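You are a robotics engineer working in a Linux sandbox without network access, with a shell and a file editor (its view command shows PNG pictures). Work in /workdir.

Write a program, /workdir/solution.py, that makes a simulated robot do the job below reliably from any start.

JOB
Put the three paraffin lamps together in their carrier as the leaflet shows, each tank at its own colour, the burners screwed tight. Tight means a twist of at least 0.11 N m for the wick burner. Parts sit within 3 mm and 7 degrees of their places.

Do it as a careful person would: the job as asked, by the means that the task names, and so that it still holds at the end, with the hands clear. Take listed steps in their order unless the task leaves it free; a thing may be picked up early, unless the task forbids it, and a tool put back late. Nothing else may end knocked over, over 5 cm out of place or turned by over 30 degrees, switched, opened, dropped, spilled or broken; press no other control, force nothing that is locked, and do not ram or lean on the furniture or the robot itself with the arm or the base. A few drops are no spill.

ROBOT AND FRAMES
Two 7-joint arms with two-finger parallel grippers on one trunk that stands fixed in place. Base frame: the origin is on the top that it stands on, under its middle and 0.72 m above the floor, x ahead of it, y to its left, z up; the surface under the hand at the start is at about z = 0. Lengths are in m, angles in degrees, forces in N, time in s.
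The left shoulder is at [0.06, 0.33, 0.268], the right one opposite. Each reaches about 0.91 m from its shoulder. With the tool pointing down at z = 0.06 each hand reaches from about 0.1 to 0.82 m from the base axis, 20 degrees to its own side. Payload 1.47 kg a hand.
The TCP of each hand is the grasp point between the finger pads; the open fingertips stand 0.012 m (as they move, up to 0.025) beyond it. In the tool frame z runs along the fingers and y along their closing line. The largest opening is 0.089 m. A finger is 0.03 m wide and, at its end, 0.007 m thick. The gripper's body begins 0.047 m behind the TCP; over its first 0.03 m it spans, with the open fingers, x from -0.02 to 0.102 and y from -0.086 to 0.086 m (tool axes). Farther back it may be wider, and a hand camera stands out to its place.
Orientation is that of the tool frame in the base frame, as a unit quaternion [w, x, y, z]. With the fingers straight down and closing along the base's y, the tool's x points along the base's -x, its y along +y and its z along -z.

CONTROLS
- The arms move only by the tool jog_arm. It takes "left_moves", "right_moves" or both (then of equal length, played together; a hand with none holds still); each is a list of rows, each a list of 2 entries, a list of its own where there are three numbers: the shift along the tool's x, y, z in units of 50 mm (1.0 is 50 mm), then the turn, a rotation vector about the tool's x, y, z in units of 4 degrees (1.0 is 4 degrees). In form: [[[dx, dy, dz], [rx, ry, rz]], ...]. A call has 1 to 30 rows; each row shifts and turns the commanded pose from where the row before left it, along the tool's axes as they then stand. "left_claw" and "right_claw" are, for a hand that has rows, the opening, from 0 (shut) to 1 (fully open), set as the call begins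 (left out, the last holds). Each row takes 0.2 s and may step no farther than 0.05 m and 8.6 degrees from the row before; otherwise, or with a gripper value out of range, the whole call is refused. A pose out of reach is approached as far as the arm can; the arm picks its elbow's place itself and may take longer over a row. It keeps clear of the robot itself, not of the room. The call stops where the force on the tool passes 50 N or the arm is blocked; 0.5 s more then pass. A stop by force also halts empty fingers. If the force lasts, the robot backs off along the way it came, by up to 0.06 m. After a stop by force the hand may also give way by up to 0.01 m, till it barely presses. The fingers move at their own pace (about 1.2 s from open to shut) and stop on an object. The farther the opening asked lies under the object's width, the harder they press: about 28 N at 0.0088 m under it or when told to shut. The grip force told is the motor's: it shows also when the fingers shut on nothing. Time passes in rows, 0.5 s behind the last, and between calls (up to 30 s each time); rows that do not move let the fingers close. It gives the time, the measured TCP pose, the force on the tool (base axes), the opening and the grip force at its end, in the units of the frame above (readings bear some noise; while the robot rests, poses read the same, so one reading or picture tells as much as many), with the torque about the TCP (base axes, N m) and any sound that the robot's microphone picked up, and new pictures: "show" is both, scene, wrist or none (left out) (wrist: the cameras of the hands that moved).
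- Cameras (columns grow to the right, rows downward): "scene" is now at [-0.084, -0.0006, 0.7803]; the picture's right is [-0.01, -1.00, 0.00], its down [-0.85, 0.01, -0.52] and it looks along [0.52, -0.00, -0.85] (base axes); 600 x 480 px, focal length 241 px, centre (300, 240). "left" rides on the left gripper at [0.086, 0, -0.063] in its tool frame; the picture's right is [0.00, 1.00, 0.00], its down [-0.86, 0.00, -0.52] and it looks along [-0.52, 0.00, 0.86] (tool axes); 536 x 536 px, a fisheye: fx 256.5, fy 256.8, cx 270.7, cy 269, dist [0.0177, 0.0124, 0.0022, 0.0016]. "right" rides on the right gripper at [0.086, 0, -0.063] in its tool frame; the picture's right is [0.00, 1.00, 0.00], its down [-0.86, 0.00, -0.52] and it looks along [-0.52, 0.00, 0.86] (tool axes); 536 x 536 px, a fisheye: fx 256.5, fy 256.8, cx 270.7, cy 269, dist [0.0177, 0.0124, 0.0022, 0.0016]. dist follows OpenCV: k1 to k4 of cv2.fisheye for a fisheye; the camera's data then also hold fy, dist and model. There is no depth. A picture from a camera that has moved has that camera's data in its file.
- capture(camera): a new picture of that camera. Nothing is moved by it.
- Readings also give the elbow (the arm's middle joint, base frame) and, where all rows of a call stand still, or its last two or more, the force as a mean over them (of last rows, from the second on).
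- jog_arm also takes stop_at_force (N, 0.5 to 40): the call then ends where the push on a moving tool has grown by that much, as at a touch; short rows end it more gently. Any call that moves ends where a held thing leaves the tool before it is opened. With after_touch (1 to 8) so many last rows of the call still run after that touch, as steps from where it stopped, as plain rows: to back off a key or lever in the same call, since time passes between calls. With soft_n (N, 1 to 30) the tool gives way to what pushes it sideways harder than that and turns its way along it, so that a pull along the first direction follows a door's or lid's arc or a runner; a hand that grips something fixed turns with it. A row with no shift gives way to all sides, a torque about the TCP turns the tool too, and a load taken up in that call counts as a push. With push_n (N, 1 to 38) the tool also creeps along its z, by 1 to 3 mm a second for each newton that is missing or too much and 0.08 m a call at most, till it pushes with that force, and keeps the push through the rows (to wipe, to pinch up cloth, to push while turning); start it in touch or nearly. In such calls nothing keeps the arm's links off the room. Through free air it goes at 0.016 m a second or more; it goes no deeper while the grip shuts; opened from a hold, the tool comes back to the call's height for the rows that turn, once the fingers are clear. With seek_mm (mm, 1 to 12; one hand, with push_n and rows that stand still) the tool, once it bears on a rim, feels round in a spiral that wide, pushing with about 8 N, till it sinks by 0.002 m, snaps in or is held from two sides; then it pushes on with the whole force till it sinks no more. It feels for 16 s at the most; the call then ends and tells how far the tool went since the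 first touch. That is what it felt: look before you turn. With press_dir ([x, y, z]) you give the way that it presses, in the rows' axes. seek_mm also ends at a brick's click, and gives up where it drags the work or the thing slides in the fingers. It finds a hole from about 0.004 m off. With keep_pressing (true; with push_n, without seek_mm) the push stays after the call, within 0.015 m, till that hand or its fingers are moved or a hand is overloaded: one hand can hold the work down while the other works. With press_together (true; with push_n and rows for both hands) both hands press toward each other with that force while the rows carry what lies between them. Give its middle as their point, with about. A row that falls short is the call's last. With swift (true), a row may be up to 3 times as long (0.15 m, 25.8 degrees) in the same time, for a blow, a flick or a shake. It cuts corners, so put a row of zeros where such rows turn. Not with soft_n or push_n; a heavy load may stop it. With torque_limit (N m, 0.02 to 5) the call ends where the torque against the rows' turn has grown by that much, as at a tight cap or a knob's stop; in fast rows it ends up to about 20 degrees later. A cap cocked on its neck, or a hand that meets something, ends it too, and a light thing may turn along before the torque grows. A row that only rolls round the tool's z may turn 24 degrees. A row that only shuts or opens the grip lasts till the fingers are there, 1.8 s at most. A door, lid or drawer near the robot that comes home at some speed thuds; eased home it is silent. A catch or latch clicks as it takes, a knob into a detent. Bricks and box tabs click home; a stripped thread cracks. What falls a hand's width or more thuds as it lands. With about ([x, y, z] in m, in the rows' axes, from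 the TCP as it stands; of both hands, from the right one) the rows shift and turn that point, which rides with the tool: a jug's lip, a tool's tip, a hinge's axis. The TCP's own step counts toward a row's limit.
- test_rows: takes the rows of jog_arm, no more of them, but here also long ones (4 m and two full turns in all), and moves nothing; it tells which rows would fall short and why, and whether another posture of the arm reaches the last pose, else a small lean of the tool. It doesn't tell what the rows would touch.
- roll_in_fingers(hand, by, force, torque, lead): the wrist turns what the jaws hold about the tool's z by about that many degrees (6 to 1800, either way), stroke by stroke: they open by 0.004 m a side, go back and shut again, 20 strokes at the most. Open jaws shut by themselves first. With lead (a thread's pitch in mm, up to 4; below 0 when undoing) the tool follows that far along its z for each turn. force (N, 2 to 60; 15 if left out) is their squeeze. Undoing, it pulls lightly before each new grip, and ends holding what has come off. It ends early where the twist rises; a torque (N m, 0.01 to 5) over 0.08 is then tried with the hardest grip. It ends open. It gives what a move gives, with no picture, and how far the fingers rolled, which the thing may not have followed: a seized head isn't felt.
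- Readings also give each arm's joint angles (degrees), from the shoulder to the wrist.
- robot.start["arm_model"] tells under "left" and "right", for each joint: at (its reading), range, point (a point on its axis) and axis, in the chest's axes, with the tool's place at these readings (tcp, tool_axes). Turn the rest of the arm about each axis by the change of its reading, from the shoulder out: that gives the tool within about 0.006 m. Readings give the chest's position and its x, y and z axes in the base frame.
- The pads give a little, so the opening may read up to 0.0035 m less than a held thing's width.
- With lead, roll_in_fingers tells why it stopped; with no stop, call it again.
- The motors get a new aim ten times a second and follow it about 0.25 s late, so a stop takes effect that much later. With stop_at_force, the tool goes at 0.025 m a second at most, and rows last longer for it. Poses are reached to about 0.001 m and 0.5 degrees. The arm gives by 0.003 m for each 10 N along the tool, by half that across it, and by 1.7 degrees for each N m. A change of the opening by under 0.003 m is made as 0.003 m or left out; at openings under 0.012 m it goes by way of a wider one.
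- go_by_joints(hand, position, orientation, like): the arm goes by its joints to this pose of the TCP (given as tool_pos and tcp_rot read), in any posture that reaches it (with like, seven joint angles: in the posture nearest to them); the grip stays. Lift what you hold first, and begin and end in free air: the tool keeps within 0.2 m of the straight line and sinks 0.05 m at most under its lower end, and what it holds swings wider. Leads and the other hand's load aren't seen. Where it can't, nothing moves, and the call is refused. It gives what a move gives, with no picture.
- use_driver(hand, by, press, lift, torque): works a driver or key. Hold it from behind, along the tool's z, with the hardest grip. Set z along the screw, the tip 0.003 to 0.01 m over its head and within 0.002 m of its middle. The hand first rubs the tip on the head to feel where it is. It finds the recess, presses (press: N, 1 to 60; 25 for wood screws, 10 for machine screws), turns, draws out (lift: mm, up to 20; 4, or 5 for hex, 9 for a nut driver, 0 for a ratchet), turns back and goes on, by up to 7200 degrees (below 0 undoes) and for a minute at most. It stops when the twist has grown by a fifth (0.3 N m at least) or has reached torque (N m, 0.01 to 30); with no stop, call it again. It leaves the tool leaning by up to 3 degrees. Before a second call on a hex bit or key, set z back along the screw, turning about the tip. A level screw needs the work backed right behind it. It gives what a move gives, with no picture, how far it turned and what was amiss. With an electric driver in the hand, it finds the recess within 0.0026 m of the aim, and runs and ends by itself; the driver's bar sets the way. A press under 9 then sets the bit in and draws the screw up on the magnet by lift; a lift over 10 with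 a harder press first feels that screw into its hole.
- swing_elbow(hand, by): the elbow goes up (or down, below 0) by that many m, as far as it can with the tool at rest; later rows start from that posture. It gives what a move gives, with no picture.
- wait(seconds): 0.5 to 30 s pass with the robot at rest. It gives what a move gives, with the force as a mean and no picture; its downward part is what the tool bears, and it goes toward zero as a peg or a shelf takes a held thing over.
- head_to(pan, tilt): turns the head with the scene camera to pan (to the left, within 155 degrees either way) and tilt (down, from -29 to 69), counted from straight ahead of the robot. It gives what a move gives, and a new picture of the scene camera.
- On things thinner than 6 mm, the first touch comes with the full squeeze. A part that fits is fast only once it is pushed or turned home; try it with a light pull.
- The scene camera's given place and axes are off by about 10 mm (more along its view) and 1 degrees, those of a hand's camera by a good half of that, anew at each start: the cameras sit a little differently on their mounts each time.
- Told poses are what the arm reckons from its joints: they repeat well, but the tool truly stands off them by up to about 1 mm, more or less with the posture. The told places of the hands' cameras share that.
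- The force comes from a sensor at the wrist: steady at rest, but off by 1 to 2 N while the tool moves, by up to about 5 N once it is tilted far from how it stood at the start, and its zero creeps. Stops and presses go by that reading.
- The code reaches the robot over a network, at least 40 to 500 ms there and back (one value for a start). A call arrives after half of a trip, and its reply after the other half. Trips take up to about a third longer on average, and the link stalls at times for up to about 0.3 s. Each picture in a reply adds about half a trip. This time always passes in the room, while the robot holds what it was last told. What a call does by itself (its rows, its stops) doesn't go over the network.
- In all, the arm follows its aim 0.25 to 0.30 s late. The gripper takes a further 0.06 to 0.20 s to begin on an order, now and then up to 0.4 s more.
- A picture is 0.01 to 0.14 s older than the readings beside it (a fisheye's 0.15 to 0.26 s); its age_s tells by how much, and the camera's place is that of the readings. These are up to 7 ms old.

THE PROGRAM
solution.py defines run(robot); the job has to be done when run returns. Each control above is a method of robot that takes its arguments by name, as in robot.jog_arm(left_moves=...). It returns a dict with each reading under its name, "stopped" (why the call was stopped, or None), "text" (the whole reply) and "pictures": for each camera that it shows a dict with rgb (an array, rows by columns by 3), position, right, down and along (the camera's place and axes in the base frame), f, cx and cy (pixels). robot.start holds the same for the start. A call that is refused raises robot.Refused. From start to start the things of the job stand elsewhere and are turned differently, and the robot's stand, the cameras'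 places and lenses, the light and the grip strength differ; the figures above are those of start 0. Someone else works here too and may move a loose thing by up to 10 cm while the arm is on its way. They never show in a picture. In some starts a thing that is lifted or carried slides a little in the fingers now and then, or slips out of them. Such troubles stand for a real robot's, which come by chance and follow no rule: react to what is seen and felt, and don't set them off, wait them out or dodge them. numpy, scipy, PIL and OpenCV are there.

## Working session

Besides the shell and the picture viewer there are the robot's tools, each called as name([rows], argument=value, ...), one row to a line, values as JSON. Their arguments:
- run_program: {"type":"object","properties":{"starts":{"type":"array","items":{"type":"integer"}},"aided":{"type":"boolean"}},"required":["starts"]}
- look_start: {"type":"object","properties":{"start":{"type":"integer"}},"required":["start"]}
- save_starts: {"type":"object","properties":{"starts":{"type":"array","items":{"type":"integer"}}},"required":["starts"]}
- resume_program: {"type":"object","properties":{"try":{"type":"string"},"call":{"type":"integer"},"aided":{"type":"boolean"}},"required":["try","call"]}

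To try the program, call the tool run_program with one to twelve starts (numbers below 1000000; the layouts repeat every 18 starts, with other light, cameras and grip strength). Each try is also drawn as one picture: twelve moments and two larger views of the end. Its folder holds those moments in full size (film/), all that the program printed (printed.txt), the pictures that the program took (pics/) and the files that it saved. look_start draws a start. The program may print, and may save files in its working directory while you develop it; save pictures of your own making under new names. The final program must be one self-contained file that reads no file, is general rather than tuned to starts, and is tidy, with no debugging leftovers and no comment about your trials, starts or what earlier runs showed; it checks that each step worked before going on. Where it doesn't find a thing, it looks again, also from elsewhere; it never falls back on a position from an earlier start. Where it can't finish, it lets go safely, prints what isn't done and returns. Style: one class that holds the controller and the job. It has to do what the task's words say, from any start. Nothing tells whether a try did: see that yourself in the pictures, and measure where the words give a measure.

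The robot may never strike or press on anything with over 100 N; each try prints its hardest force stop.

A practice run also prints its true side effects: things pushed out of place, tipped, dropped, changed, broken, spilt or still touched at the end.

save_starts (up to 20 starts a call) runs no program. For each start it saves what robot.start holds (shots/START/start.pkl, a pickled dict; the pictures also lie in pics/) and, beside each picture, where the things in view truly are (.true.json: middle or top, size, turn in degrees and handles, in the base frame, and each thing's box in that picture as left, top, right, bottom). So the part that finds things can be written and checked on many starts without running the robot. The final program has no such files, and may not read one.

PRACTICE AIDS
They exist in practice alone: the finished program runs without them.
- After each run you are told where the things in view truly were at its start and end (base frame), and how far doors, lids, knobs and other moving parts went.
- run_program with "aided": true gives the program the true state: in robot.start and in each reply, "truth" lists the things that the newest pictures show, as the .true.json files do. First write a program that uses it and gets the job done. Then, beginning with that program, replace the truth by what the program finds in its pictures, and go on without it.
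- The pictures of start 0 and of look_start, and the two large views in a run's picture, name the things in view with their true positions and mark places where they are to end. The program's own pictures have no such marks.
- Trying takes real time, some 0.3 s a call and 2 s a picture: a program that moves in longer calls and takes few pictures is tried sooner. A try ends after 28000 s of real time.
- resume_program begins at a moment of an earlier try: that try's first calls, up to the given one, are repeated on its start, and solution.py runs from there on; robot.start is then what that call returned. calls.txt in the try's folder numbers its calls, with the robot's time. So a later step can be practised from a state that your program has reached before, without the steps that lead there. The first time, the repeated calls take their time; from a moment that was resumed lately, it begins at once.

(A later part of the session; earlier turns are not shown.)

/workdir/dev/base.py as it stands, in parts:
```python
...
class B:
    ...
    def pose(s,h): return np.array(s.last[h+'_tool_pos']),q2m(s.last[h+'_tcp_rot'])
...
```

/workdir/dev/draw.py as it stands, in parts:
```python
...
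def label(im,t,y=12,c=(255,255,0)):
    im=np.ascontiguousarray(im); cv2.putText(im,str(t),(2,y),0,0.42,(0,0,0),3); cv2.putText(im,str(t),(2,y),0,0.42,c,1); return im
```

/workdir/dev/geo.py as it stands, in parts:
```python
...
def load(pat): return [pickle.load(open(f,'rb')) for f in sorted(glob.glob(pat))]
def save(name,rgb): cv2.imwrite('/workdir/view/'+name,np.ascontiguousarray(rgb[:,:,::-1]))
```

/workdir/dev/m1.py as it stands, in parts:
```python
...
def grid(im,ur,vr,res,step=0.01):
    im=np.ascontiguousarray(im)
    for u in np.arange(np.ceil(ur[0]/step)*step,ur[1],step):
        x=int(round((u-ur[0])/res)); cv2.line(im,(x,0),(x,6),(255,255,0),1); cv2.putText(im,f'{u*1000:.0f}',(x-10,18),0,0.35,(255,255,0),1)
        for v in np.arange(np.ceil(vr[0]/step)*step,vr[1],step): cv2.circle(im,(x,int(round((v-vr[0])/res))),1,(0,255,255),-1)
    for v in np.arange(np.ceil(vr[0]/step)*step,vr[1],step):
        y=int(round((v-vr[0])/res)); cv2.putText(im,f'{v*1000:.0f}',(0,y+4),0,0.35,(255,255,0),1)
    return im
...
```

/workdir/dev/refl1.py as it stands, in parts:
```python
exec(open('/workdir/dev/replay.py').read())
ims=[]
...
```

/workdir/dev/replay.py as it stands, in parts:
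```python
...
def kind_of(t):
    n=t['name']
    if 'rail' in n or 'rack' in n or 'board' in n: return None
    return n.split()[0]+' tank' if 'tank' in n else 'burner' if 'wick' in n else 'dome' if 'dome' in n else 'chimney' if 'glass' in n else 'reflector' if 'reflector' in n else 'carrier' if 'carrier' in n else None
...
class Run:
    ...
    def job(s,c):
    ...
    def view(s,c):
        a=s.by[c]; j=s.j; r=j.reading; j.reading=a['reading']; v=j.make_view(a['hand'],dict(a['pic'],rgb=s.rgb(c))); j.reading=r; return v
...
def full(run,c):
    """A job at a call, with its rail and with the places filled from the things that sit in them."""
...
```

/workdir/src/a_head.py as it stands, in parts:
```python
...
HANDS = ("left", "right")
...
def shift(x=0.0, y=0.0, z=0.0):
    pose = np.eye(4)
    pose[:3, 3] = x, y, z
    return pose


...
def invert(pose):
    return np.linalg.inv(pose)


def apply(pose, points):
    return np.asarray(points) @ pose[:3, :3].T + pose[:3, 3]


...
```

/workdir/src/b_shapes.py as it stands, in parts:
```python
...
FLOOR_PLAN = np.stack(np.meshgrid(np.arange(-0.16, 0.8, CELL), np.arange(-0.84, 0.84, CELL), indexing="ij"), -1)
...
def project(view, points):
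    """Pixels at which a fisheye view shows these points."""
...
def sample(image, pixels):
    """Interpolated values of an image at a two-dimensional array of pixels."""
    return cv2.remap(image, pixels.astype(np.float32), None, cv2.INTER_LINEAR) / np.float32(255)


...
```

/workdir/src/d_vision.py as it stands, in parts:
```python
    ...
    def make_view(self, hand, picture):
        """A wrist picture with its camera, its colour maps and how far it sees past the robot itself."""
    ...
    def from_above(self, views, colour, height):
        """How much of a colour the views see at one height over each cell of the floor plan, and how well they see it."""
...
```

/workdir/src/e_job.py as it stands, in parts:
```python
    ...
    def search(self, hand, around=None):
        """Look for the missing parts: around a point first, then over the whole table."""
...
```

```bash
cd /workdir; cat dev/replay.py dev/t_job.py dev/t_drop.py dev/t_stress.py dev/lg.sh
```

```text
import sys; sys.path.insert(0,'/workdir/dev')
from draw import *
import copy,types
exec(src(),globals())
CEN=dict(tank=[.0053,0,.023],burner=[0,0,.03],dome=[0,0,.0125],chimney=[0,0,.048],reflector=[0,0,.0465],carrier=[0,0,.026])
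def kind_of(t):
    n=t['name']
    if 'rail' in n or 'rack' in n or 'board' in n: return None
    return n.split()[0]+' tank' if 'tank' in n else 'burner' if 'wick' in n else 'dome' if 'dome' in n else 'chimney' if 'glass' in n else 'reflector' if 'reflector' in n else 'carrier' if 'carrier' in n else None
def mm(v): return '['+' '.join('%.1f'%(x*1e3) for x in v)+']'
def six(d): return mm(d[:3,3])+'<'+' '.join('%.1f'%x for x in Rotation.from_matrix(d[:3,:3]).as_rotvec(degrees=True))+'>'
class Run:
    def __init__(s,name):
        s.dir=glob.glob(f'/workdir/runs/{name}')[0]; f=open(s.dir+'/snaps.pkl','rb'); L=[]
        try:
            while 1: L.append(pickle.load(f))
        except EOFError: pass
        s.start=L[0]; s.snaps=L[1:]; P=[p for p in sorted(glob.glob(s.dir+'/pics/*.png')) if not os.path.basename(p).startswith('000')]
        for a in s.snaps: a['file']=s.dir+'/p%04d.png'%a['call']
        s.by={a['call']:a for a in s.snaps}; s.j=None
    def rgb(s,c): return cv2.imread(s.by[c]['file'])[:,:,::-1].copy()
    def job(s,c):
        a=s.by[c]
        if s.j is None:
            class R:
                start=s.start
                class Refused(Exception): pass
            s.j=LampJob(R())
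        j=s.j; j.reading=a['reading']; j.things=[Record(**t) for t in copy.deepcopy(a['things'])]; j.correction=dict(a['correction']); j.unexplored=False
        j.held={h:(j.things[i[0]] if i else None) for h,i in a['held'].items()}
        for t in j.things:
            if t.kind in('room','carrier'): setattr(j,t.kind,t)
        return j
    def view(s,c):
        a=s.by[c]; j=s.j; r=j.reading; j.reading=a['reading']; v=j.make_view(a['hand'],dict(a['pic'],rgb=s.rgb(c))); j.reading=r; return v
    def truth(s,c,kind,near=None):
        T=[t for t in s.by[c]['truth'] if kind_of(t)==kind]
        return T if near is None else min(T,key=lambda t:np.linalg.norm(np.array(t['centre'])-near)) if T else None
def true_pose(t):
    k=family(kind_of(t)); return shift(*t['centre'])@turn('z',t['yaw']+90)@shift(*-np.array(CEN[k]))
def crop(view,point,half=0.05,size=300,draw=(),job=None,maps=None):
    c=project(view,np.asarray(point)); r=half/np.linalg.norm(point-view.pose[:3,3])*view.focal[0]; k=size/2/r
    M=np.array([[k,0,size/2-k*c[0]],[0,k,size/2-k*c[1]]]); base=view.rgb if maps is None else np.dstack([view.maps[COLOURS.index(m)] for m in maps])
    im=cv2.warpAffine(base,M,(size,size),flags=cv2.INTER_CUBIC)
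    for kind,pose,col in draw:
        p,o,_=outline(kind,apply(invert(pose),view.pose[:3,3])); px=project(view,apply(pose,p))@M[:,:2].T+M[:,2]
        for x,y in px: cv2.circle(im,(int(round(x)),int(round(y))),1,col,-1)
    return im
def full(run,c):
    """A job at a call, with its rail and with the places filled from the things that sit in them."""
    j=run.job(c); j.misses=[]
    j.rail=next((t for t in j.things if t.kind=='rail'),None)
    for p in j.places: p.part=None; p.done=False
    for p in j.places:
        if p.step=='tank' or j.place('tank',p.paint).part:
            for t in j.things:
                if t.kind==p.kind and is_at(t,j.seat(p),0.005,10): p.part=t; p.done=True
    return j
    # dev
import pickle, time, traceback
np.set_printoptions(precision=4,suppress=True,linewidth=200)
def kind_of(t):
    n=t['name']
    if 'rail' in n or 'rack' in n or 'board' in n: return None
    return n.split()[0]+' tank' if 'tank' in n else 'burner' if 'wick' in n else 'dome' if 'dome' in n else 'chimney' if 'glass' in n else 'reflector' if 'reflector' in n else 'carrier' if 'carrier' in n else None
CEN=dict(tank=[.0053,0,.023],burner=[0,0,.03],dome=[0,0,.0125],chimney=[0,0,.048],reflector=[0,0,.0465],carrier=[0,0,.026])
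def mm(v): return '['+' '.join('%.1f'%(x*1e3) for x in v)+']'
def six(d): return mm(d[:3,3])+'<'+' '.join('%.1f'%x for x in Rotation.from_matrix(d[:3,:3]).as_rotvec(degrees=True))+'>'
class Logged(LampJob):
    limit=1500
    def __init__(s,robot):
        s.log=open('log.txt','w'); s.snaps=open('snaps.pkl','wb'); s.t0=time.time(); s.ncall=0; s.truth=robot.start.get('truth') or []; s.errors=0; s.story=[]
        super().__init__(robot); pickle.dump(robot.start,s.snaps)
    def note(s,*a): print(*a,file=s.log); s.log.flush()
    def say(s,*a): s.note('**',*a); s.story.append(' '.join(map(str,a)))
    def command(s,name,**k):
        if s.reading.get('clock',0)>s.limit: s.limit=1e9; raise Stuck('time')
        t=time.time(); h=k.get('hand') or k.get('camera') or ('left' if 'left_moves' in k else 'right'); s.ncall+=1
        try: o=super().command(name,**k)
        except s.robot.Refused as e:
            s.say('REFUSED',s.ncall,name); s.note(h,'from',s.reading[h+'_joint angles'],'to',np.round(k.get('like',[]),1).tolist(),np.round(k.get('position',[]),3),str(e)[:300]); raise
        r=s.reading; extra={a:(round(b,3) if isinstance(b,float) else b) for a,b in k.items() if a not in('hand','position','orientation','like','camera') and not a.endswith('_moves')}
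        s.truth=o.get('truth') or s.truth; off=np.abs(np.array(k['like'])-r[h+'_joint angles']).max() if 'like' in k else 0
        s.note(' ',s.ncall,'%.1f'%r['clock'],name[:4],h[0],r[h+'_tool_pos'],np.round(r[h+'_joint angles']).astype(int).tolist(),'w',r[h+'_gripper_width'],'F',r[h+'_contact_force'],extra or '','OFF %s'%np.round(k['like']).astype(int).tolist() if off>12 else '',(o.get('stopped') or '')[:160],[(a,b) for a,b in o.items() if 'sound' in a or 'hear' in a] or '')
        if name=='roll_in_fingers' or 'heard' in o['text'] or 'thud' in o['text']: s.note('TEXT',o['text'][:900].replace('\n',' '))
        if o.get('stopped') and 'as much as was asked' not in o['stopped'] and name!='roll_in_fingers': s.say('STOPPED',s.ncall,name,o['stopped'][:70])
        if o.get('pictures'):
            for hand,p in o['pictures'].items():
                cv2.imwrite('p%04d.png'%s.ncall,np.ascontiguousarray(p['rgb'][:,:,::-1]))
                pickle.dump(dict(call=s.ncall,hand=hand,pic={a:b for a,b in p.items() if a!='rgb'},truth=o.get('truth'),reading={a:b for a,b in r.items() if a not in('pictures','truth','text')},
                    things=[vars(t) for t in s.things],held={a:[i for i,t in enumerate(s.things) if t is b] for a,b in s.held.items()},correction=s.correction,stack=[f.name for f in traceback.extract_stack()[-7:-1]]),s.snaps); s.snaps.flush()
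        return o
    def true(s,part,pose=None,frame=None):
        pose=part.pose if pose is None else pose; c=apply(pose,CEN[family(part.kind)]); T=[t for t in s.truth if kind_of(t)==part.kind]
        if not T: return 'unseen'
        t=min(T,key=lambda t:np.linalg.norm(t['centre']-c)); d=t['centre']-c
        return 'true-est '+mm(d if frame is None else d@frame[:3,:3])+' tilt %d/%.1f yaw %d/%.1f'%(t['tilt'],tilt(pose),t['yaw'],heading(pose[:3,0])-90)
    def survey(s):
        super().survey(); s.note('SURVEY',s.missing(),[six(s.correction[h]) for h in HANDS])
        for t in s.things[1:]: s.note('   ',t.kind,six(t.pose),round(getattr(t,'likeness',0),2))
        if s.missing(): s.say('missing',s.missing())
    def plan(s,part,place,hands):
        t=time.process_time(); p=super().plan(part,place,hands)
        s.note('PLAN',part.kind,middle(part).round(3),'tilt %.0f'%tilt(part.pose),p and(p.hand,'pitch',p.pitch,'cost %.1f'%p.cost,p.final,'w%.0f'%(p.way.width*1e3)),'cpu %.1f'%(time.process_time()-t))
        if p is None: s.say('NOPLAN',s.ncall,part.kind)
        return p
    def travel(s,h,g):
        r=super().travel(h,g)
        if not r: s.say('NOROUTE',s.ncall,h); s.note(np.degrees(g).round())
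        return r
    def identify(s,part,poses,views):
        r=super().identify(part,poses,views)
        if not s.unexplored: s.note('IDENT',part.kind,'%.2f'%part.likeness,s.true(part))
        return r
    def search(s,*a): s.say('SEARCH',s.ncall,s.missing()); super().search(*a); s.say('->',s.ncall,s.missing())
    def grasp(s,part,plan):
        r=super().grasp(part,plan); T=s.tool(plan.hand)
        s.note('GRASP',r,s.opening(plan.hand),r and six(part.grip@plan.grip),r and s.true(part,T@part.grip,T))
        if not r: s.say('MISSED',s.ncall,part.kind)
        return r
    def measure_held(s,view):
        part=s.held[view.hand]; g=part.grip; before=s.true(part,view.tool@g,view.tool); super().measure_held(view); c=CEN[family(part.kind)]
        s.note('HELD',part.kind,'prior:',before,'| moved',mm(apply(part.grip,c)-apply(g,c)),'foot',mm(part.grip[:3,3]-g[:3,3]),'like %.2f'%s.likeness(part,part.pose,[view]),'| reading-view',six(invert(view.tool)@s.tool(view.hand)))
    def measure_base(s,place,view):
        b=s.base(place); P=b.pose; r=super().measure_base(place,view)
        s.note('BASE',b.kind,r,six(invert(level(P))@level(b.pose)),'like %.2f'%s.likeness(b,b.pose,[view]),s.true(b))
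        if not r: s.say('CARRIER MOVED',s.ncall)
        return r
    def lower(s,hand,goal,entry,push):
        g0=super().lower(hand,goal,entry,push); g=-0.099 if g0 is None else g0; part=s.held[hand]; s.note('LOWER',part.kind,'gap %.1f'%(g*1e3),'off',mm(((s.tool(hand)@part.grip)-goal)[:2,3]),s.true(part,s.tool(hand)@part.grip))
        if g>STEPS[family(part.kind)].slack or g0 is None: s.say('rim',s.ncall,family(part.kind),'%.0f'%(g*1e3))
        return g0
    def screw(s,hand,place):
        z=s.tool(hand)[2,3]; r=super().screw(hand,place); s.note('SCREW',r,place.turned,'sank %.1f'%((z-s.tool(hand)[2,3])*1e3))
        if not r: s.say('NOT TIGHT',s.ncall)
        return r
    def is_seated(s,place,part,view):
        n=s.ncall; r=super().is_seated(place,part,view); s.note('CONFIRM',place.paint,part.kind,r,six(invert(s.seat(place))@part.pose),'like %.2f'%s.likeness(part,part.pose,[view]),s.true(part,s.seat(place)))
        if not r or s.ncall>n: s.say('confirm',s.ncall,part.kind,r)
        return r
    def retake(s,place): s.say('RETAKE',s.ncall,place.paint,place.step); super().retake(place)
    def take_off(s,place): s.note('TAKEOFF',place.paint,bool(place.part)); super().take_off(place)
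    def push_aside(s,part): s.say('PUSH',s.ncall,part.kind); super().push_aside(part)
    def is_tipped(s,seat,view):
        r=super().is_tipped(seat,view); s.note('TIPPED',r,s.true(Record(kind='reflector',pose=seat)))
        if r: s.say('tipped',s.ncall)
        return r
    def identify_in_slot(s,part,views):
        r=super().identify_in_slot(part,views); s.note('SLOT','%.2f'%part.likeness,s.true(part)); return r
    def has_lost(s,hand):
        k=s.held[hand].kind
        if s.opening(hand)<0.5*s.held[hand].width: s.say('LOST',s.ncall,k)
        return super().has_lost(hand)
    def install(s,part,place):
        s.note('INSTALL',place and place.paint,part.kind,s.reading['clock'])
        try: super().install(part,place)
        except (Stuck,s.robot.Refused): raise
        except Exception:
            s.errors+=1; s.say('ERROR',s.ncall,traceback.format_exc()[-400:])
            if s.errors>2 or any(s.held.values()): raise Stuck('errors')
def run(robot):
    j=Logged(robot)
    try: j.run()
    finally: print('real',round(time.time()-j.t0),'sim',j.reading['clock'],'calls',j.ncall,'; '.join(j.story)[:900])
class Collect(Logged):
    def run(s):
        dice=np.random.default_rng(int(np.sum(s.robot.start['pictures']['left']['rgb'],dtype=np.int64)))
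        s.survey(); s.note('MARK survey',s.ncall)
        s.things=[t for t in s.things if t.kind!='reflector']; s.rail.pose=shift(*(s.carrier.pose[:3,3]+[0.04,-0.402,0]))
        s.look_at('right',apply(s.rail.pose,[0,0,0.05]),0.2,[])
        T=[t['centre'] for t in s.truth if kind_of(t)=='reflector']
        if len(T)==3: s.rail.pose=shift(*(np.mean(T,0)*[1,1,0]+[0.001,0,0]))
        parts=s.slotted_reflectors(); s.things+=parts; h='right'
        for k,part in enumerate([parts[i] for i in dice.permutation(3)]):
            plan=s.plan_with(h,part,[part.pose],True)
            if not np.isfinite(plan.cost) or not s.travel(h,plan.posture): continue
            s.look(h,0.014)
            if not s.grasp(part,plan): continue
            if k==2: s.rise(h,dice.uniform(0.018,0.05))
            else:
                s.rise(h,0.09); P=s.tool(h); G=shift(*dice.uniform(0.1,0.75)*(s.carrier.pose-P)[:2,3],0.01)@P@turn('z',dice.uniform(-60,60))
                if s.hand_gaps(np.array([blend(P,G,a) for a in np.linspace(0.1,1,10)]),s.hand_balls(h),s.surroundings(h)).min()>0.005: s.glide(h,G)
            s.set_opening(h,0.02); s.forget(part); s.held[h]=None; s.rise(h,0.05); s.set_opening(h,0.06); at=s.tool(h)[:3,3]; s.note('MARK drop',s.ncall,at.tolist())
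            V=[]; s.unexplored=True
            for _ in range(3): V+=s.look_at(h,np.r_[at[:2],0.02],0.2,[v.pose[:3,3] for v in V])
            s.unexplored=False
            T=[t for t in s.truth if kind_of(t)=='reflector' and t['tilt']>20]
            if T:
                t=min(T,key=lambda t:np.linalg.norm(t['centre']-at)); s.note('MARK close',s.ncall,t); V=[]; s.story.append(str((t['centre'],t['tilt'])))
                for _ in range(2): V+=s.look_at(h,np.array(t['centre']),0.09,[v.pose[:3,3] for v in V])
        s.note('MARK overlook',s.ncall); s.overlook(h,0.05)
def run(robot):
    j=Collect(robot)
    try: j.run()
    finally: print('real',round(time.time()-j.t0),'sim',j.reading['clock'],'calls',j.ncall,'; '.join(j.story)[:300])
CHANCE=dict(tank=.15,burner=.15,dome=.15,reflector=.45,chimney=.35)
class Stress(Logged):
    def __init__(s,robot):
        super().__init__(robot); s.dice=np.random.default_rng(int(np.sum(robot.start['pictures']['left']['rgb'],dtype=np.int64))); s.dropped=0
    def carry(s,hand,goals,entry):
        part=s.held[hand]
        if getattr(part,'tries',0)==1 and not getattr(part,'was',0) and s.dice.random()<CHANCE[family(part.kind)]:
            part.was=1; foot=(s.tool(hand)@part.grip)[2,3]; up=max(0.05,goals[0][2,3]+entry+0.025-foot)
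            if s.dice.random()<0.4: s.rise(hand,up*s.dice.uniform(0.4,1))
            else:
                s.rise(hand,up); P=s.tool(hand); G=shift(*s.dice.uniform(0.1,0.6)*(goals[0]-P@part.grip)[:2,3],0.02)@P
                if s.hand_gaps(np.array([blend(P,G,a) for a in np.linspace(0.1,1,10)]),s.hand_balls(hand),s.surroundings(hand)).min()>0.005: s.glide(hand,G)
            s.say('DROP',s.ncall,part.kind,(s.tool(hand)@part.grip)[:3,3].round(2)); s.set_opening(hand,part.width+0.016); s.rise(hand,0.05); s.set_opening(hand,0)
            return None
        return super().carry(hand,goals,entry)
    def do_step(s,step):
        try: super().do_step(step)
        except Stuck as e:
            s.say('STUCK',s.ncall,e)
            if step in('tank','burner'): raise
            for p in s.places:
                if p.step==step and not p.done:
                    p.done=True; p.retakes=9
            s.places=[p for p in s.places if p.part or not p.done or p.step=='chimney']
def run(robot):
    j=Stress(robot)
    try: j.run()
    finally: print('real',round(time.time()-j.t0),'sim',j.reading['clock'],'calls',j.ncall,'; '.join(j.story)[:1000])
#!/bin/bash
# usage: lg.sh run from to [all]
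f=$(ls -d /workdir/runs/$1*)/log.txt
awk -v a=$2 -v b=$3 '/^  [0-9]+ [0-9.]+ /{n=$1} n>=a&&n<=b' $f | sed -e 's/true-est/t-e/g; s/ | reading-view.*//; s/; the commanded pose.*//; s/the push on the tool grew by as much as was asked.*/TOUCH/; s/  */ /g' | { [ -z "$4" ] && grep -v '^ [0-9]* [0-9.]* ' || cat; } | cut -c1-${W:-230}
```

```bash
cd /workdir; for d in runs/017*; do echo "== $d"; grep -A24 '^SURVEY' $d/log.txt | grep -E 'SURVEY|rack|rail|leaflet|carrier' | cut -c1-150; grep 'MARK survey' $d/log.txt; done; cat dev/draw.py | head -60; python -c "
import pickle
f=open('runs/017_start57/snaps.pkl','rb');s=pickle.load(f);print([k for k in s]); a=pickle.load(f)
for t in a['truth']: print(t)
"
```

```text
== runs/017_start44
SURVEY {} ['[4.2 4.8 -3.5]<0.1 -0.1 0.5>', '[-2.1 -7.5 5.3]<-0.1 0.8 0.2>']
    carrier [260.5 -35.3 -0.0]<0.0 -0.0 -0.0> 0
    leaflet [389.6 -35.8 0.1]<0.0 -0.2 0.2> 0
    rack [317.6 237.5 -0.0]<-0.0 0.0 9.3> 0.19
    rail [301.5 -438.2 -0.0]<-0.0 -0.0 0.2> 0.62
MARK survey 50
== runs/017_start57
SURVEY {} ['[-5.2 1.2 3.0]<-0.1 -0.3 1.0>', '[2.9 2.5 1.0]<-0.2 -0.4 0.2>']
    carrier [259.6 115.1 0.0]<0.0 -0.0 -0.1> 0
    leaflet [386.9 114.6 0.1]<-0.0 -0.1 0.0> 0
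    rack [313.2 421.8 0.0]<-0.0 0.0 -16.5> 0.21
    rail [333.7 20.4 0.0]<-0.0 0.0 12.5> 0.09
MARK survey 55
== runs/017_start60
SURVEY {'dome': 1} ['[3.1 5.2 0.8]<0.4 -0.2 -0.0>', '[-0.0 0.6 -4.3]<-0.5 -0.3 -0.3>']
    carrier [259.6 -85.1 -0.0]<0.0 -0.0 -0.4> 0
    leaflet [412.1 -79.1 -0.0]<0.0 -0.4 2.2> 0
    rack [383.7 368.0 0.0]<-0.0 0.0 28.2> 0.11
    rail [337.3 -195.8 0.0]<0.0 -0.0 2.5> 0.09
MARK survey 52
== runs/017_start61
SURVEY {} ['[0.2 1.2 3.5]<-0.1 -0.0 0.1>', '[10.3 0.2 -4.6]<0.0 0.2 -0.4>']
    carrier [309.8 -85.0 0.0]<0.0 -0.0 -0.1> 0
    leaflet [437.4 -85.8 0.1]<0.0 0.2 0.2> 0
    rack [367.8 182.7 -0.0]<0.0 -0.0 11.8> 0.19
    rail [349.0 -487.3 -0.0]<-0.0 0.0 -0.0> 0.75
MARK survey 49
== runs/017_start62
SURVEY {} ['[-2.2 -2.2 2.5]<-0.1 -0.3 0.1>', '[4.8 2.1 -1.5]<-0.6 -0.1 0.0>']
    carrier [260.3 -35.5 0.0]<0.0 -0.0 -0.3> 0
    leaflet [388.5 -36.3 0.1]<0.0 0.1 0.2> 0
    rack [314.5 240.3 -0.0]<-0.0 -0.0 7.0> 0.2
    rail [301.2 -438.3 -0.0]<-0.0 0.0 0.1> 0.68
MARK survey 51
== runs/017_start64
SURVEY {} ['[-5.7 -1.6 5.6]<-0.2 0.2 0.5>', '[2.4 2.3 -5.1]<-0.0 0.4 0.6>']
    carrier [310.3 14.8 0.0]<-0.0 -0.0 -0.1> 0
    leaflet [436.5 18.8 0.0]<-0.0 1.2 0.0> 0
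    rack [351.6 309.0 0.0]<0.0 -0.0 16.4> 0.27
    rail [350.5 -386.9 -0.0]<-0.0 0.0 0.2> 0.67
MARK survey 51
== runs/017_start66
SURVEY {} ['[1.5 -0.5 2.8]<-0.5 0.6 -0.3>', '[3.1 -1.4 -2.9]<0.3 0.1 -0.3>']
    carrier [259.9 115.2 0.0]<0.0 -0.0 -0.3> 0
    leaflet [398.9 115.0 0.1]<0.0 -0.2 -0.2> 0
    rack [328.2 395.0 -0.0]<-0.0 0.0 -0.2> 0.26
    rail [300.8 -286.6 -0.0]<-0.0 0.0 0.1> 0.67
MARK survey 54
== runs/017_start69
SURVEY {} ['[-0.8 2.6 8.4]<-0.6 -0.6 0.3>', '[3.0 2.4 0.8]<-0.6 -0.0 -0.0>']
    carrier [260.2 -184.5 0.0]<0.0 0.0 -0.1> 0
    leaflet [388.5 -184.3 0.1]<0.1 0.1 0.3> 0
    rack [299.7 95.6 -0.0]<0.0 -0.0 -0.5> 0.54
    rail [300.0 -586.0 -0.0]<-0.0 0.0 -0.0> 0.69
MARK survey 50
== runs/017_start71
SURVEY {} ['[-2.3 -1.2 0.3]<-0.3 0.2 -0.2>', '[4.3 4.0 15.2]<0.0 -0.5 0.4>']
    carrier [310.4 -35.5 0.0]<0.0 -0.0 -0.3> 0
    leaflet [445.3 -37.6 0.1]<0.0 -0.3 -0.3> 0
    rack [362.5 268.4 -0.0]<-0.0 -0.0 17.6> 0.19
    rail [350.7 -437.9 -0.0]<-0.0 0.0 0.1> 0.67
MARK survey 50
== runs/017_start77
SURVEY {} ['[4.2 -3.6 3.8]<0.2 0.2 0.1>', '[0.2 0.6 -5.5]<0.2 0.7 -0.5>']
    carrier [260.1 115.0 -0.0]<0.0 -0.0 -0.1> 0
    leaflet [401.8 120.6 0.1]<0.0 -0.4 0.0> 0
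    rack [282.1 401.4 -0.0]<0.0 0.0 -0.9> 0.48
    rail [300.2 -286.5 -0.0]<-0.0 0.0 0.1> 0.64
MARK survey 54
== runs/017_start81
SURVEY {} ['[-9.5 -3.5 -5.0]<-0.1 0.5 0.3>', '[2.2 0.6 7.9]<-0.1 0.3 0.1>']
    carrier [310.0 -35.1 0.0]<0.0 -0.0 -0.2> 0
    leaflet [438.3 -35.7 0.1]<0.1 -0.1 0.0> 0
    rack [365.1 284.8 -0.0]<0.1 -0.0 7.9> 0.64
    rail [349.0 -437.1 -0.0]<-0.0 0.0 -0.0> 0.66
MARK survey 52
== runs/017_start85
SURVEY {} ['[7.7 0.4 6.9]<-0.4 0.1 0.8>', '[1.7 -0.5 -1.0]<-0.5 -0.0 -0.2>']
    carrier [261.0 114.1 0.0]<0.0 -0.0 -0.2> 0
    leaflet [388.7 114.5 0.1]<0.1 -0.2 -0.1> 0
    rack [295.7 414.4 -0.0]<0.0 -0.0 -2.2> 0.56
    rail [300.5 -287.4 -0.0]<0.0 0.0 0.1> 0.62
MARK survey 55
import pickle,glob,json,sys,os
import numpy as np, cv2
np.set_printoptions(precision=4,suppress=True,linewidth=200)
def src(*names):
    return ''.join(open(f).read() for f in sorted(glob.glob('/workdir/src/[a-z]_*.py')) if not names or os.path.basename(f)[0] in names)
def save(name,rgb): cv2.imwrite('/workdir/view/'+name,np.ascontiguousarray(rgb[:,:,::-1]))
def wire(s):
    if s.round:
        a=np.linspace(0,2*np.pi,40); L=[np.c_[np.cos(a)*s.half[0],np.sin(a)*s.half[0],np.full(40,z)] for z in(-s.half[2],s.half[2])]
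    else:
        L=[];t=np.linspace(-1,1,30)
        for k in range(3):
            for a in(-1,1):
                for b in(-1,1): L.append(np.roll(np.c_[t,np.full(30,a),np.full(30,b)],k,1)*s.half)
    return [l@s.pose[:3,:3].T+s.pose[:3,3] for l in L]
def grid(ims,cols):
    H=max(i.shape[0] for i in ims);W=max(i.shape[1] for i in ims)
    ims=[cv2.copyMakeBorder(np.ascontiguousarray(i),0,H-i.shape[0],0,W-i.shape[1],0) for i in ims]
    while len(ims)%cols: ims.append(ims[0]*0)
    return np.vstack([np.hstack(ims[i:i+cols]) for i in range(0,len(ims),cols)])
def label(im,t,y=12,c=(255,255,0)):
    im=np.ascontiguousarray(im); cv2.putText(im,str(t),(2,y),0,0.42,(0,0,0),3); cv2.putText(im,str(t),(2,y),0,0.42,c,1); return im
['stopped', 'text', 'clock', 'left_tool_pos', 'left_tcp_rot', 'left_contact_force', 'left_ft_torque', 'left_gripper_width', 'left_finger_force', 'left_joint angles', 'left_elbow', 'right_tool_pos', 'right_tcp_rot', 'right_contact_force', 'right_ft_torque', 'right_gripper_width', 'right_finger_force', 'right_joint angles', 'right_elbow', 'chest position', 'chest axes', 'truth', 'pictures', 'arm_model']
{'name': 'lamp carrier', 'centre': [0.26, 0.115, 0.026], 'size': [0.3, 0.1, 0.052], 'yaw': -90.0, 'tilt': 0, 'foot_top_z': [0.0, 0.052]}
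{'name': 'red lamp tank', 'centre': [0.322, 0.581, 0.027], 'size': [0.054, 0.064, 0.046], 'yaw': -26.0, 'tilt': 9, 'foot_top_z': [-0.002, 0.056]}
{'name': 'flame dome', 'centre': [0.349, 0.038, 0.013], 'size': [0.027, 0.027, 0.025], 'yaw': 172.0, 'tilt': 0, 'foot_top_z': [0.0, 0.025]}
{'name': 'glass chimney', 'centre': [0.056, -0.22, 0.048], 'size': [0.048, 0.046, 0.096], 'yaw': 139.0, 'tilt': 0, 'foot_top_z': [0.0, 0.096]}
{'name': 'reflector', 'centre': [0.211, -0.287, 0.055], 'size': [0.054, 0.003, 0.093], 'yaw': -90.0, 'tilt': 1, 'foot_top_z': [0.008, 0.101]}
{'name': 'green lamp tank', 'centre': [0.449, 0.572, 0.029], 'size': [0.054, 0.064, 0.046], 'yaw': 43.0, 'tilt': 15, 'foot_top_z': [-0.001, 0.058]}
{'name': 'flame dome', 'centre': [0.465, -0.335, 0.013], 'size': [0.027, 0.027, 0.025], 'yaw': 154.0, 'tilt': 0, 'foot_top_z': [0.0, 0.025]}
{'name': 'glass chimney', 'centre': [0.3, -0.203, 0.056], 'size': [0.048, 0.046, 0.096], 'yaw': -90.0, 'tilt': 0, 'foot_top_z': [0.008, 0.104]}
{'name': 'reflector', 'centre': [0.299, -0.287, 0.055], 'size': [0.054, 0.003, 0.093], 'yaw': -90.0, 'tilt': 1, 'foot_top_z': [0.008, 0.101]}
{'name': 'blue lamp tank', 'centre': [0.206, 0.567, 0.029], 'size': [0.054, 0.064, 0.046], 'yaw': 103.0, 'tilt': 12, 'foot_top_z': [-0.001, 0.058]}
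{'name': 'flame dome', 'centre': [0.344, -0.068, 0.013], 'size': [0.027, 0.027, 0.025], 'yaw': 166.0, 'tilt': 0, 'foot_top_z': [0.0, 0.025]}
{'name': 'glass chimney', 'centre': [0.455, -0.403, 0.048], 'size': [0.048, 0.046, 0.096], 'yaw': 34.0, 'tilt': 0, 'foot_top_z': [0.0, 0.096]}
{'name': 'reflector', 'centre': [0.387, -0.287, 0.055], 'size': [0.054, 0.003, 0.093], 'yaw': -90.0, 'tilt': 1, 'foot_top_z': [0.008, 0.101]}
{'name': 'wick burner', 'centre': [0.234, 0.4, 0.041], 'size': [0.043, 0.043, 0.06], 'yaw': -89.0, 'tilt': 0, 'foot_top_z': [0.011, 0.071]}
{'name': 'wick burner', 'centre': [0.322, 0.401, 0.041], 'size': [0.043, 0.043, 0.06], 'yaw': -89.0, 'tilt': 0, 'foot_top_z': [0.011, 0.071]}
{'name': 'wick burner', 'centre': [0.492, 0.401, 0.016], 'size': [0.043, 0.043, 0.06], 'yaw': 54.0, 'tilt': 62, 'foot_top_z': [-0.02, 0.053]}
```

```bash
cd /workdir; export OMP_NUM_THREADS=1 OPENBLAS_NUM_THREADS=1; cat > dev/surv.py <<'E'
exec(open('/workdir/dev/replay.py').read())
import re
def survey_of(name):
    """job + views as they stood before the boards were looked for, and the truth"""
    r=Run(name); log=open(r.dir+'/log.txt').read()
    n=int(re.search(r'MARK survey (\d+)',log).group(1)) if 'MARK survey' in log else int(re.findall(r'^  (\d+) ',log[:log.index('SURVEY')],re.M)[-1])
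    after=min(c for c in r.by if c>n); j=r.job(after)
    j.things=[t for t in j.things if t.kind in('stand','room','carrier','leaflet')]; j.unexplored=True
    j.leaflet=[t for t in j.things if t.kind=='leaflet'][0]; j.leaflet.pose=j.carrier.pose@shift(0.133)
    keep=j.reading; j.reading=r.start
    V=[j.make_view(h,r.start['pictures'][h]) for h in HANDS]; j.reading=keep
    V+=[r.view(c) for c in sorted(r.by) if c<=n]
    T={}
    for c in sorted(r.by):
        if c<=n:
            for t in r.by[c]['truth']: T[(t['name'],tuple(np.round(t['centre'],2)))]=t
    return r,j,V,list(T.values())
def mosaic(j,views,height,power=3):
    pts=np.dstack([FLOOR_PLAN,np.full(FLOOR_PLAN.shape[:2],height)]); j.from_above(views,'board',height)
    tot=np.zeros((*pts.shape[:2],3)); W=0
    for v in views:
        w=cv2.resize(v.coverage,pts.shape[1::-1]); tot+=w[...,None]*sample(v.rgb,project(v,pts)); W=W+w
    return (255*tot/(W[...,None]+1e-9)).astype(np.uint8)
NAMES=['017_start%d'%n for n in(44,57,60,61,62,64,66,69,71,77,81,85)]
E
cat > /tmp/a.py <<'E'
exec(open('/workdir/dev/surv.py').read())
ims=[]
for n in NAMES[:8]:
    r,j,V,T=survey_of(n)
    m=mosaic(j,V,0.008); hue,seen=j.from_above(V,'board',0.008); h=(255*hue*seen).astype(np.uint8)
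    ims+=[label(m[::-1,::-1][40:200],n),np.dstack([h]*3)[::-1,::-1][40:200]]
    print(n,len(V),[(t['name'],t['centre'],t['size'],t['yaw']) for t in T if not kind_of(t)])
save('a.png',grid(ims,4))
E
python /tmp/a.py
```

```text
017_start44 20 []
017_start57 20 []
017_start60 20 [('chimney board', [0.3, -0.415, 0.013], [0.204, 0.256, 0.026], -90.0), ('night lamp leaflet', [0.507, -0.076, 0.133], [0.42, 0.193, 0.265], -88.0), ('burner board', [0.312, 0.277, 0.019], [0.204, 0.256, 0.038], -92.0)]
017_start61 20 []
017_start62 20 [('night lamp leaflet', [0.485, -0.035, 0.133], [0.42, 0.193, 0.265], -90.0), ('chimney board', [0.3, -0.365, 0.013], [0.204, 0.256, 0.026], -90.0), ('burner board', [0.3, 0.295, 0.019], [0.204, 0.256, 0.038], -90.0)]
017_start64 20 [('night lamp leaflet', [0.56, 0.021, 0.133], [0.42, 0.193, 0.265], -90.0), ('burner board', [0.35, 0.359, 0.019], [0.204, 0.256, 0.038], -89.0)]
017_start66 20 []
017_start69 20 [('night lamp leaflet', [0.485, -0.185, 0.133], [0.42, 0.193, 0.265], -90.0)]
```

View /workdir/view/a.png

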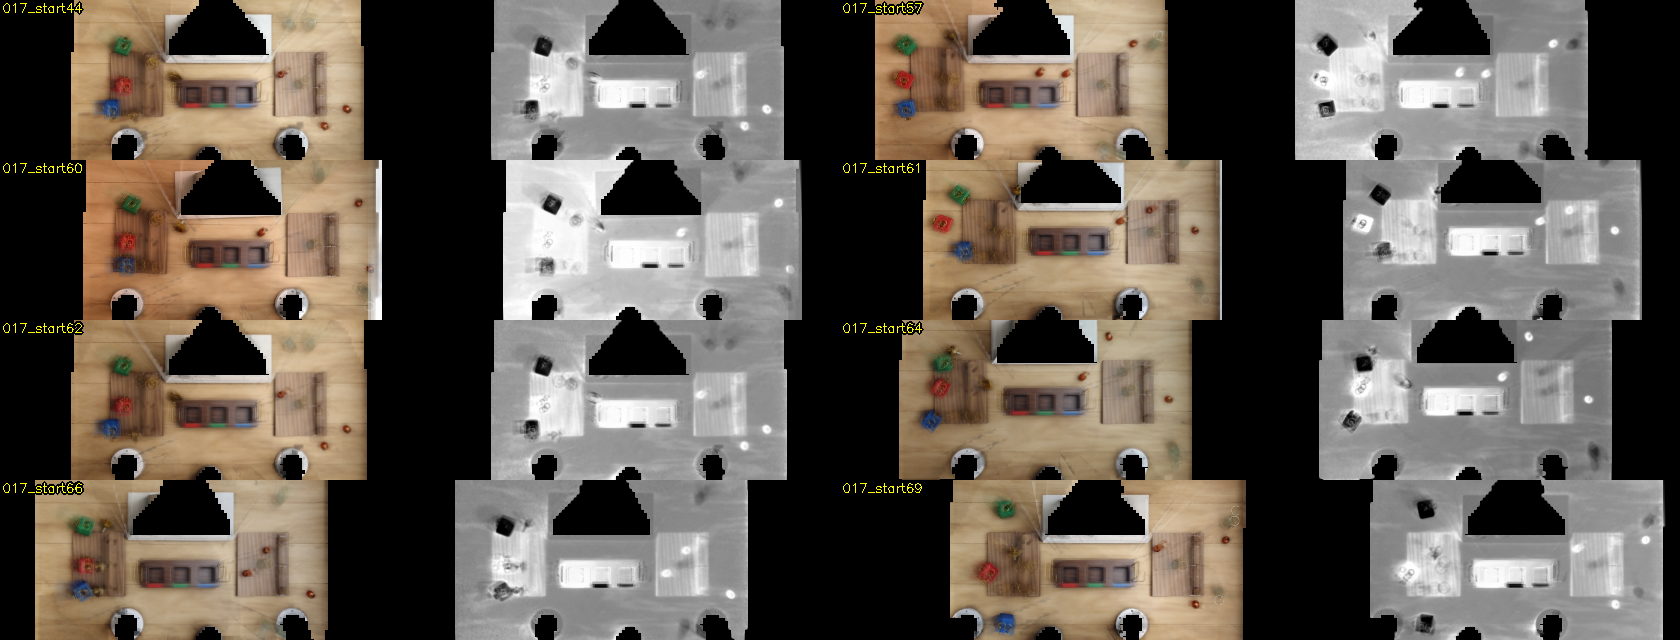

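```bash
cd /workdir; export OMP_NUM_THREADS=1 OPENBLAS_NUM_THREADS=1; cat dev/pv.py | head -40; cat dev/data.py | head -40; cat > /tmp/a.py <<'E'
exec(open('/workdir/dev/surv.py').read())
def uv(rgb):
    r,g,b=np.log(cv2.GaussianBlur(rgb.astype(np.float32),(0,0),0.7)+8).transpose(2,0,1); return np.dstack([r-g,g-b,g])
for n in NAMES:
    r,j,V,T=survey_of(n); j.from_above(V,'board',0.0)
    pts=np.dstack([FLOOR_PLAN,np.zeros(FLOOR_PLAN.shape[:2])])[1::3,1::3]
    loc=apply(invert(j.room.pose),pts); bare=(loc[...,0]<-0.11)|(np.abs(loc[...,1])>0.5)|((loc[...,0]>0.2)&(np.abs(loc[...,1])>0.25))
    for h in HANDS:
        rows=[];allm=[]
        for v in V:
            if v.hand==h:
                F=uv(v.rgb); ok=(v.coverage>0.01)&bare; px=project(v,pts[ok]).round().astype(int)
                rows.append(np.median(F[px[:,1],px[:,0]],0))
                f=F[::4,::4].reshape(-1,3); w=(f[:,1]>0.12)&(f[:,1]<0.8)&(f[:,0]>0)&(f[:,0]<0.6)&(f[:,2]>4.3); allm.append(np.median(f[w],0))
        rows=np.array(rows); allm=np.array(allm); print(n[-2:],h[0],'table',np.median(rows,0).round(3),'sd',rows.std(0).round(3),'| whole first',(allm[0]-np.median(rows,0)).round(3),'sd',allm.std(0).round(3))
E
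python /tmp/a.py
```

```text
from data import *
exec(src(),globals())
import time
CAL=pickle.load(open('/workdir/dev/cal.pkl','rb'))
def setup(n,cal=True):
    D=load(n)
    class R: start=D['start']
    j=LampJob(R)
    if cal:
        for h in HANDS: j.correction[h]=nudge(CAL[n,h][:6])
    V=[]
    for s in D['shots']:
        j.reading=s['reading']; v=j.make_view(s['hand'],s['pic']); v.tag=s['tag']; v.truth=s['truth'] or []; V.append(v)
    j.car=[t for v in V for t in v.truth if t['name']=='lamp carrier'][0]['centre']; j.layout=D['layout']
    return j,V
PAL=[(255,255,255),(255,255,255),(255,255,255),(0,255,255),(0,255,255),(0,255,0),(255,0,255),(0,255,255),(255,0,0),(0,0,255)]
def overlay(j,thing,pose,view,size=0.05,px=330,centre=None):
    P=apply(pose,[0,0,0.02]) if centre is None else centre; uv=project(view,P); r=size*256/np.linalg.norm(P-view.pose[:3,3]); k=px/(2*r)
    M=np.array([[k,0,px/2-k*uv[0]],[0,k,px/2-k*uv[1]]]); im=cv2.warpAffine(view.rgb,M,(px,px),flags=cv2.INTER_CUBIC).clip(0,255).astype(np.uint8)
    for _,points,outward,colours,off,clear,pix in j.borders(thing,pose,[view],0.002):
        for p,c,cl in zip(project(view,points)@M[:,:2].T+M[:,2],colours,clear): cv2.circle(im,tuple(np.round(p*8).astype(int)),8,PAL[c] if cl>0.3 else (90,90,90),-1,cv2.LINE_AA,3)
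    return im
def kind_of(t):
    n=t['name']
    if 'rail' in n or 'rack' in n or 'board' in n: return None
    return n.split()[0]+' tank' if 'tank' in n else 'burner' if 'wick' in n else 'dome' if 'dome' in n else 'chimney' if 'glass' in n else 'reflector' if 'reflector' in n else None
def true_pose(t):
    k=kind_of(t); T=shift(t['centre'][0],t['centre'][1],t['foot_top_z'][0])
    if 'tank' in k: T=T@turn('z',t['yaw']+90)@shift(-0.005)
    return T
def closeups(V,kind):
    out={}
    for v in V:
        if v.tag.startswith(kind): out.setdefault(v.tag,[]).append(v)
    for tag,vs in out.items():
        ts=[t for t in vs[-1].truth if kind_of(t) and kind in kind_of(t)]
        if ts:
            t=min(ts,key=lambda t:np.linalg.norm(t['centre']-vs[-1].tool[:3,3]))
            if np.linalg.norm(t['centre']-vs[-1].tool[:3,3])<0.13: yield t,vs
import sys; sys.path.insert(0,'/workdir/dev')
from draw import *
STARTS=[19,20,21,23,24,26,27,28,30,31,33,35]
def load(n):
    D=pickle.load(open(f'/workdir/runs/011_start{n}/data.pkl','rb'))
    for s in D['shots']: s['pic']['rgb']=cv2.imdecode(s['pic'].pop('png'),1)
    return DTraceback (most recent call last):
  File "/tmp/a.py", line 13, in <module>
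    rows.append(np.median(F[px[:,1],px[:,0]],0))
                          ~^^^^^^^^^^^^^^^^^
IndexError: index 537 is out of bounds for axis 1 with size 536
```

```bash
cd /workdir; export OMP_NUM_THREADS=1 OPENBLAS_NUM_THREADS=1; sed -i 's/px=project(v,pts\[ok\]).round().astype(int)/px=project(v,pts[ok]).round().astype(int).clip(0,535)/' /tmp/a.py; python /tmp/a.py
```

```text
44 l table [0.19  0.308 5.076] sd [0.028 0.044 0.136] | whole first [-0.03  -0.062 -0.021] sd [0.024 0.032 0.129]
44 r table [0.128 0.23  5.194] sd [0.022 0.035 0.147] | whole first [-0.02  -0.014 -0.001] sd [0.016 0.02  0.098]
57 l table [0.248 0.325 5.008] sd [0.034 0.058 0.189] | whole first [ 0.003 -0.028 -0.082] sd [0.023 0.034 0.152]
57 r table [0.106 0.198 5.194] sd [0.025 0.04  0.147] | whole first [-0.013 -0.011 -0.071] sd [0.018 0.024 0.11 ]
60 l table [0.354 0.402 4.909] sd [0.026 0.042 0.129] | whole first [-0.038 -0.097  0.124] sd [0.021 0.038 0.109]
60 r table [0.155 0.259 5.072] sd [0.023 0.033 0.163] | whole first [0.012 0.009 0.018] sd [0.017 0.019 0.114]
61 l table [0.176 0.298 5.019] sd [0.028 0.046 0.123] | whole first [-0.023 -0.052 -0.056] sd [0.02  0.029 0.095]
61 r table [0.132 0.233 5.018] sd [0.027 0.04  0.167] | whole first [ 0.014  0.007 -0.047] sd [0.02  0.019 0.113]
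62 l table [0.211 0.328 4.942] sd [0.026 0.044 0.121] | whole first [-0.005 -0.032 -0.063] sd [0.019 0.027 0.128]
62 r table [0.148 0.25  5.113] sd [0.03  0.045 0.157] | whole first [-0.008 -0.013  0.025] sd [0.024 0.03  0.1  ]
64 l table [0.168 0.273 4.946] sd [0.026 0.045 0.126] | whole first [-0.022 -0.056  0.005] sd [0.02  0.03  0.111]
64 r table [0.091 0.213 5.085] sd [0.026 0.042 0.135] | whole first [-0.006 -0.008 -0.049] sd [0.019 0.027 0.089]
66 l table [0.157 0.283 5.028] sd [0.033 0.055 0.163] | whole first [ 0.012 -0.006 -0.067] sd [0.024 0.033 0.141]
66 r table [0.116 0.19  5.037] sd [0.024 0.039 0.167] | whole first [-0.006  0.008  0.056] sd [0.02  0.02  0.105]
69 l table [0.143 0.251 4.976] sd [0.032 0.053 0.178] | whole first [ 0.023  0.014 -0.063] sd [0.024 0.03  0.131]
69 r table [0.175 0.272 5.03 ] sd [0.026 0.04  0.157] | whole first [ 0.016  0.005 -0.117] sd [0.019 0.022 0.083]
71 l table [0.199 0.335 5.061] sd [0.028 0.048 0.153] | whole first [-0.03  -0.073  0.032] sd [0.02  0.031 0.141]
71 r table [0.107 0.208 5.176] sd [0.024 0.041 0.114] | whole first [-0.003 -0.001 -0.079] sd [0.018 0.024 0.059]
77 l table [0.098 0.216 5.085] sd [0.029 0.051 0.156] | whole first [ 0.006  0.002 -0.043] sd [0.021 0.032 0.136]
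77 r table [0.158 0.236 5.104] sd [0.026 0.041 0.159] | whole first [-0.01  -0.012  0.015] sd [0.02  0.026 0.09 ]
81 l table [0.166 0.299 4.959] sd [0.027 0.047 0.158] | whole first [-0.005 -0.032 -0.002] sd [0.019 0.029 0.136]
81 r table [0.159 0.231 5.207] sd [0.024 0.039 0.114] | whole first [-0.006 -0.009 -0.014] sd [0.017 0.025 0.098]
85 l table [0.162 0.297 5.081] sd [0.032 0.056 0.165] | whole first [-0.006 -0.029 -0.045] sd [0.023 0.034 0.144]
85 r table [0.141 0.211 5.257] sd [0.026 0.041 0.172] | whole first [-0.005 -0.003 -0.097] sd [0.02  0.022 0.136]
```

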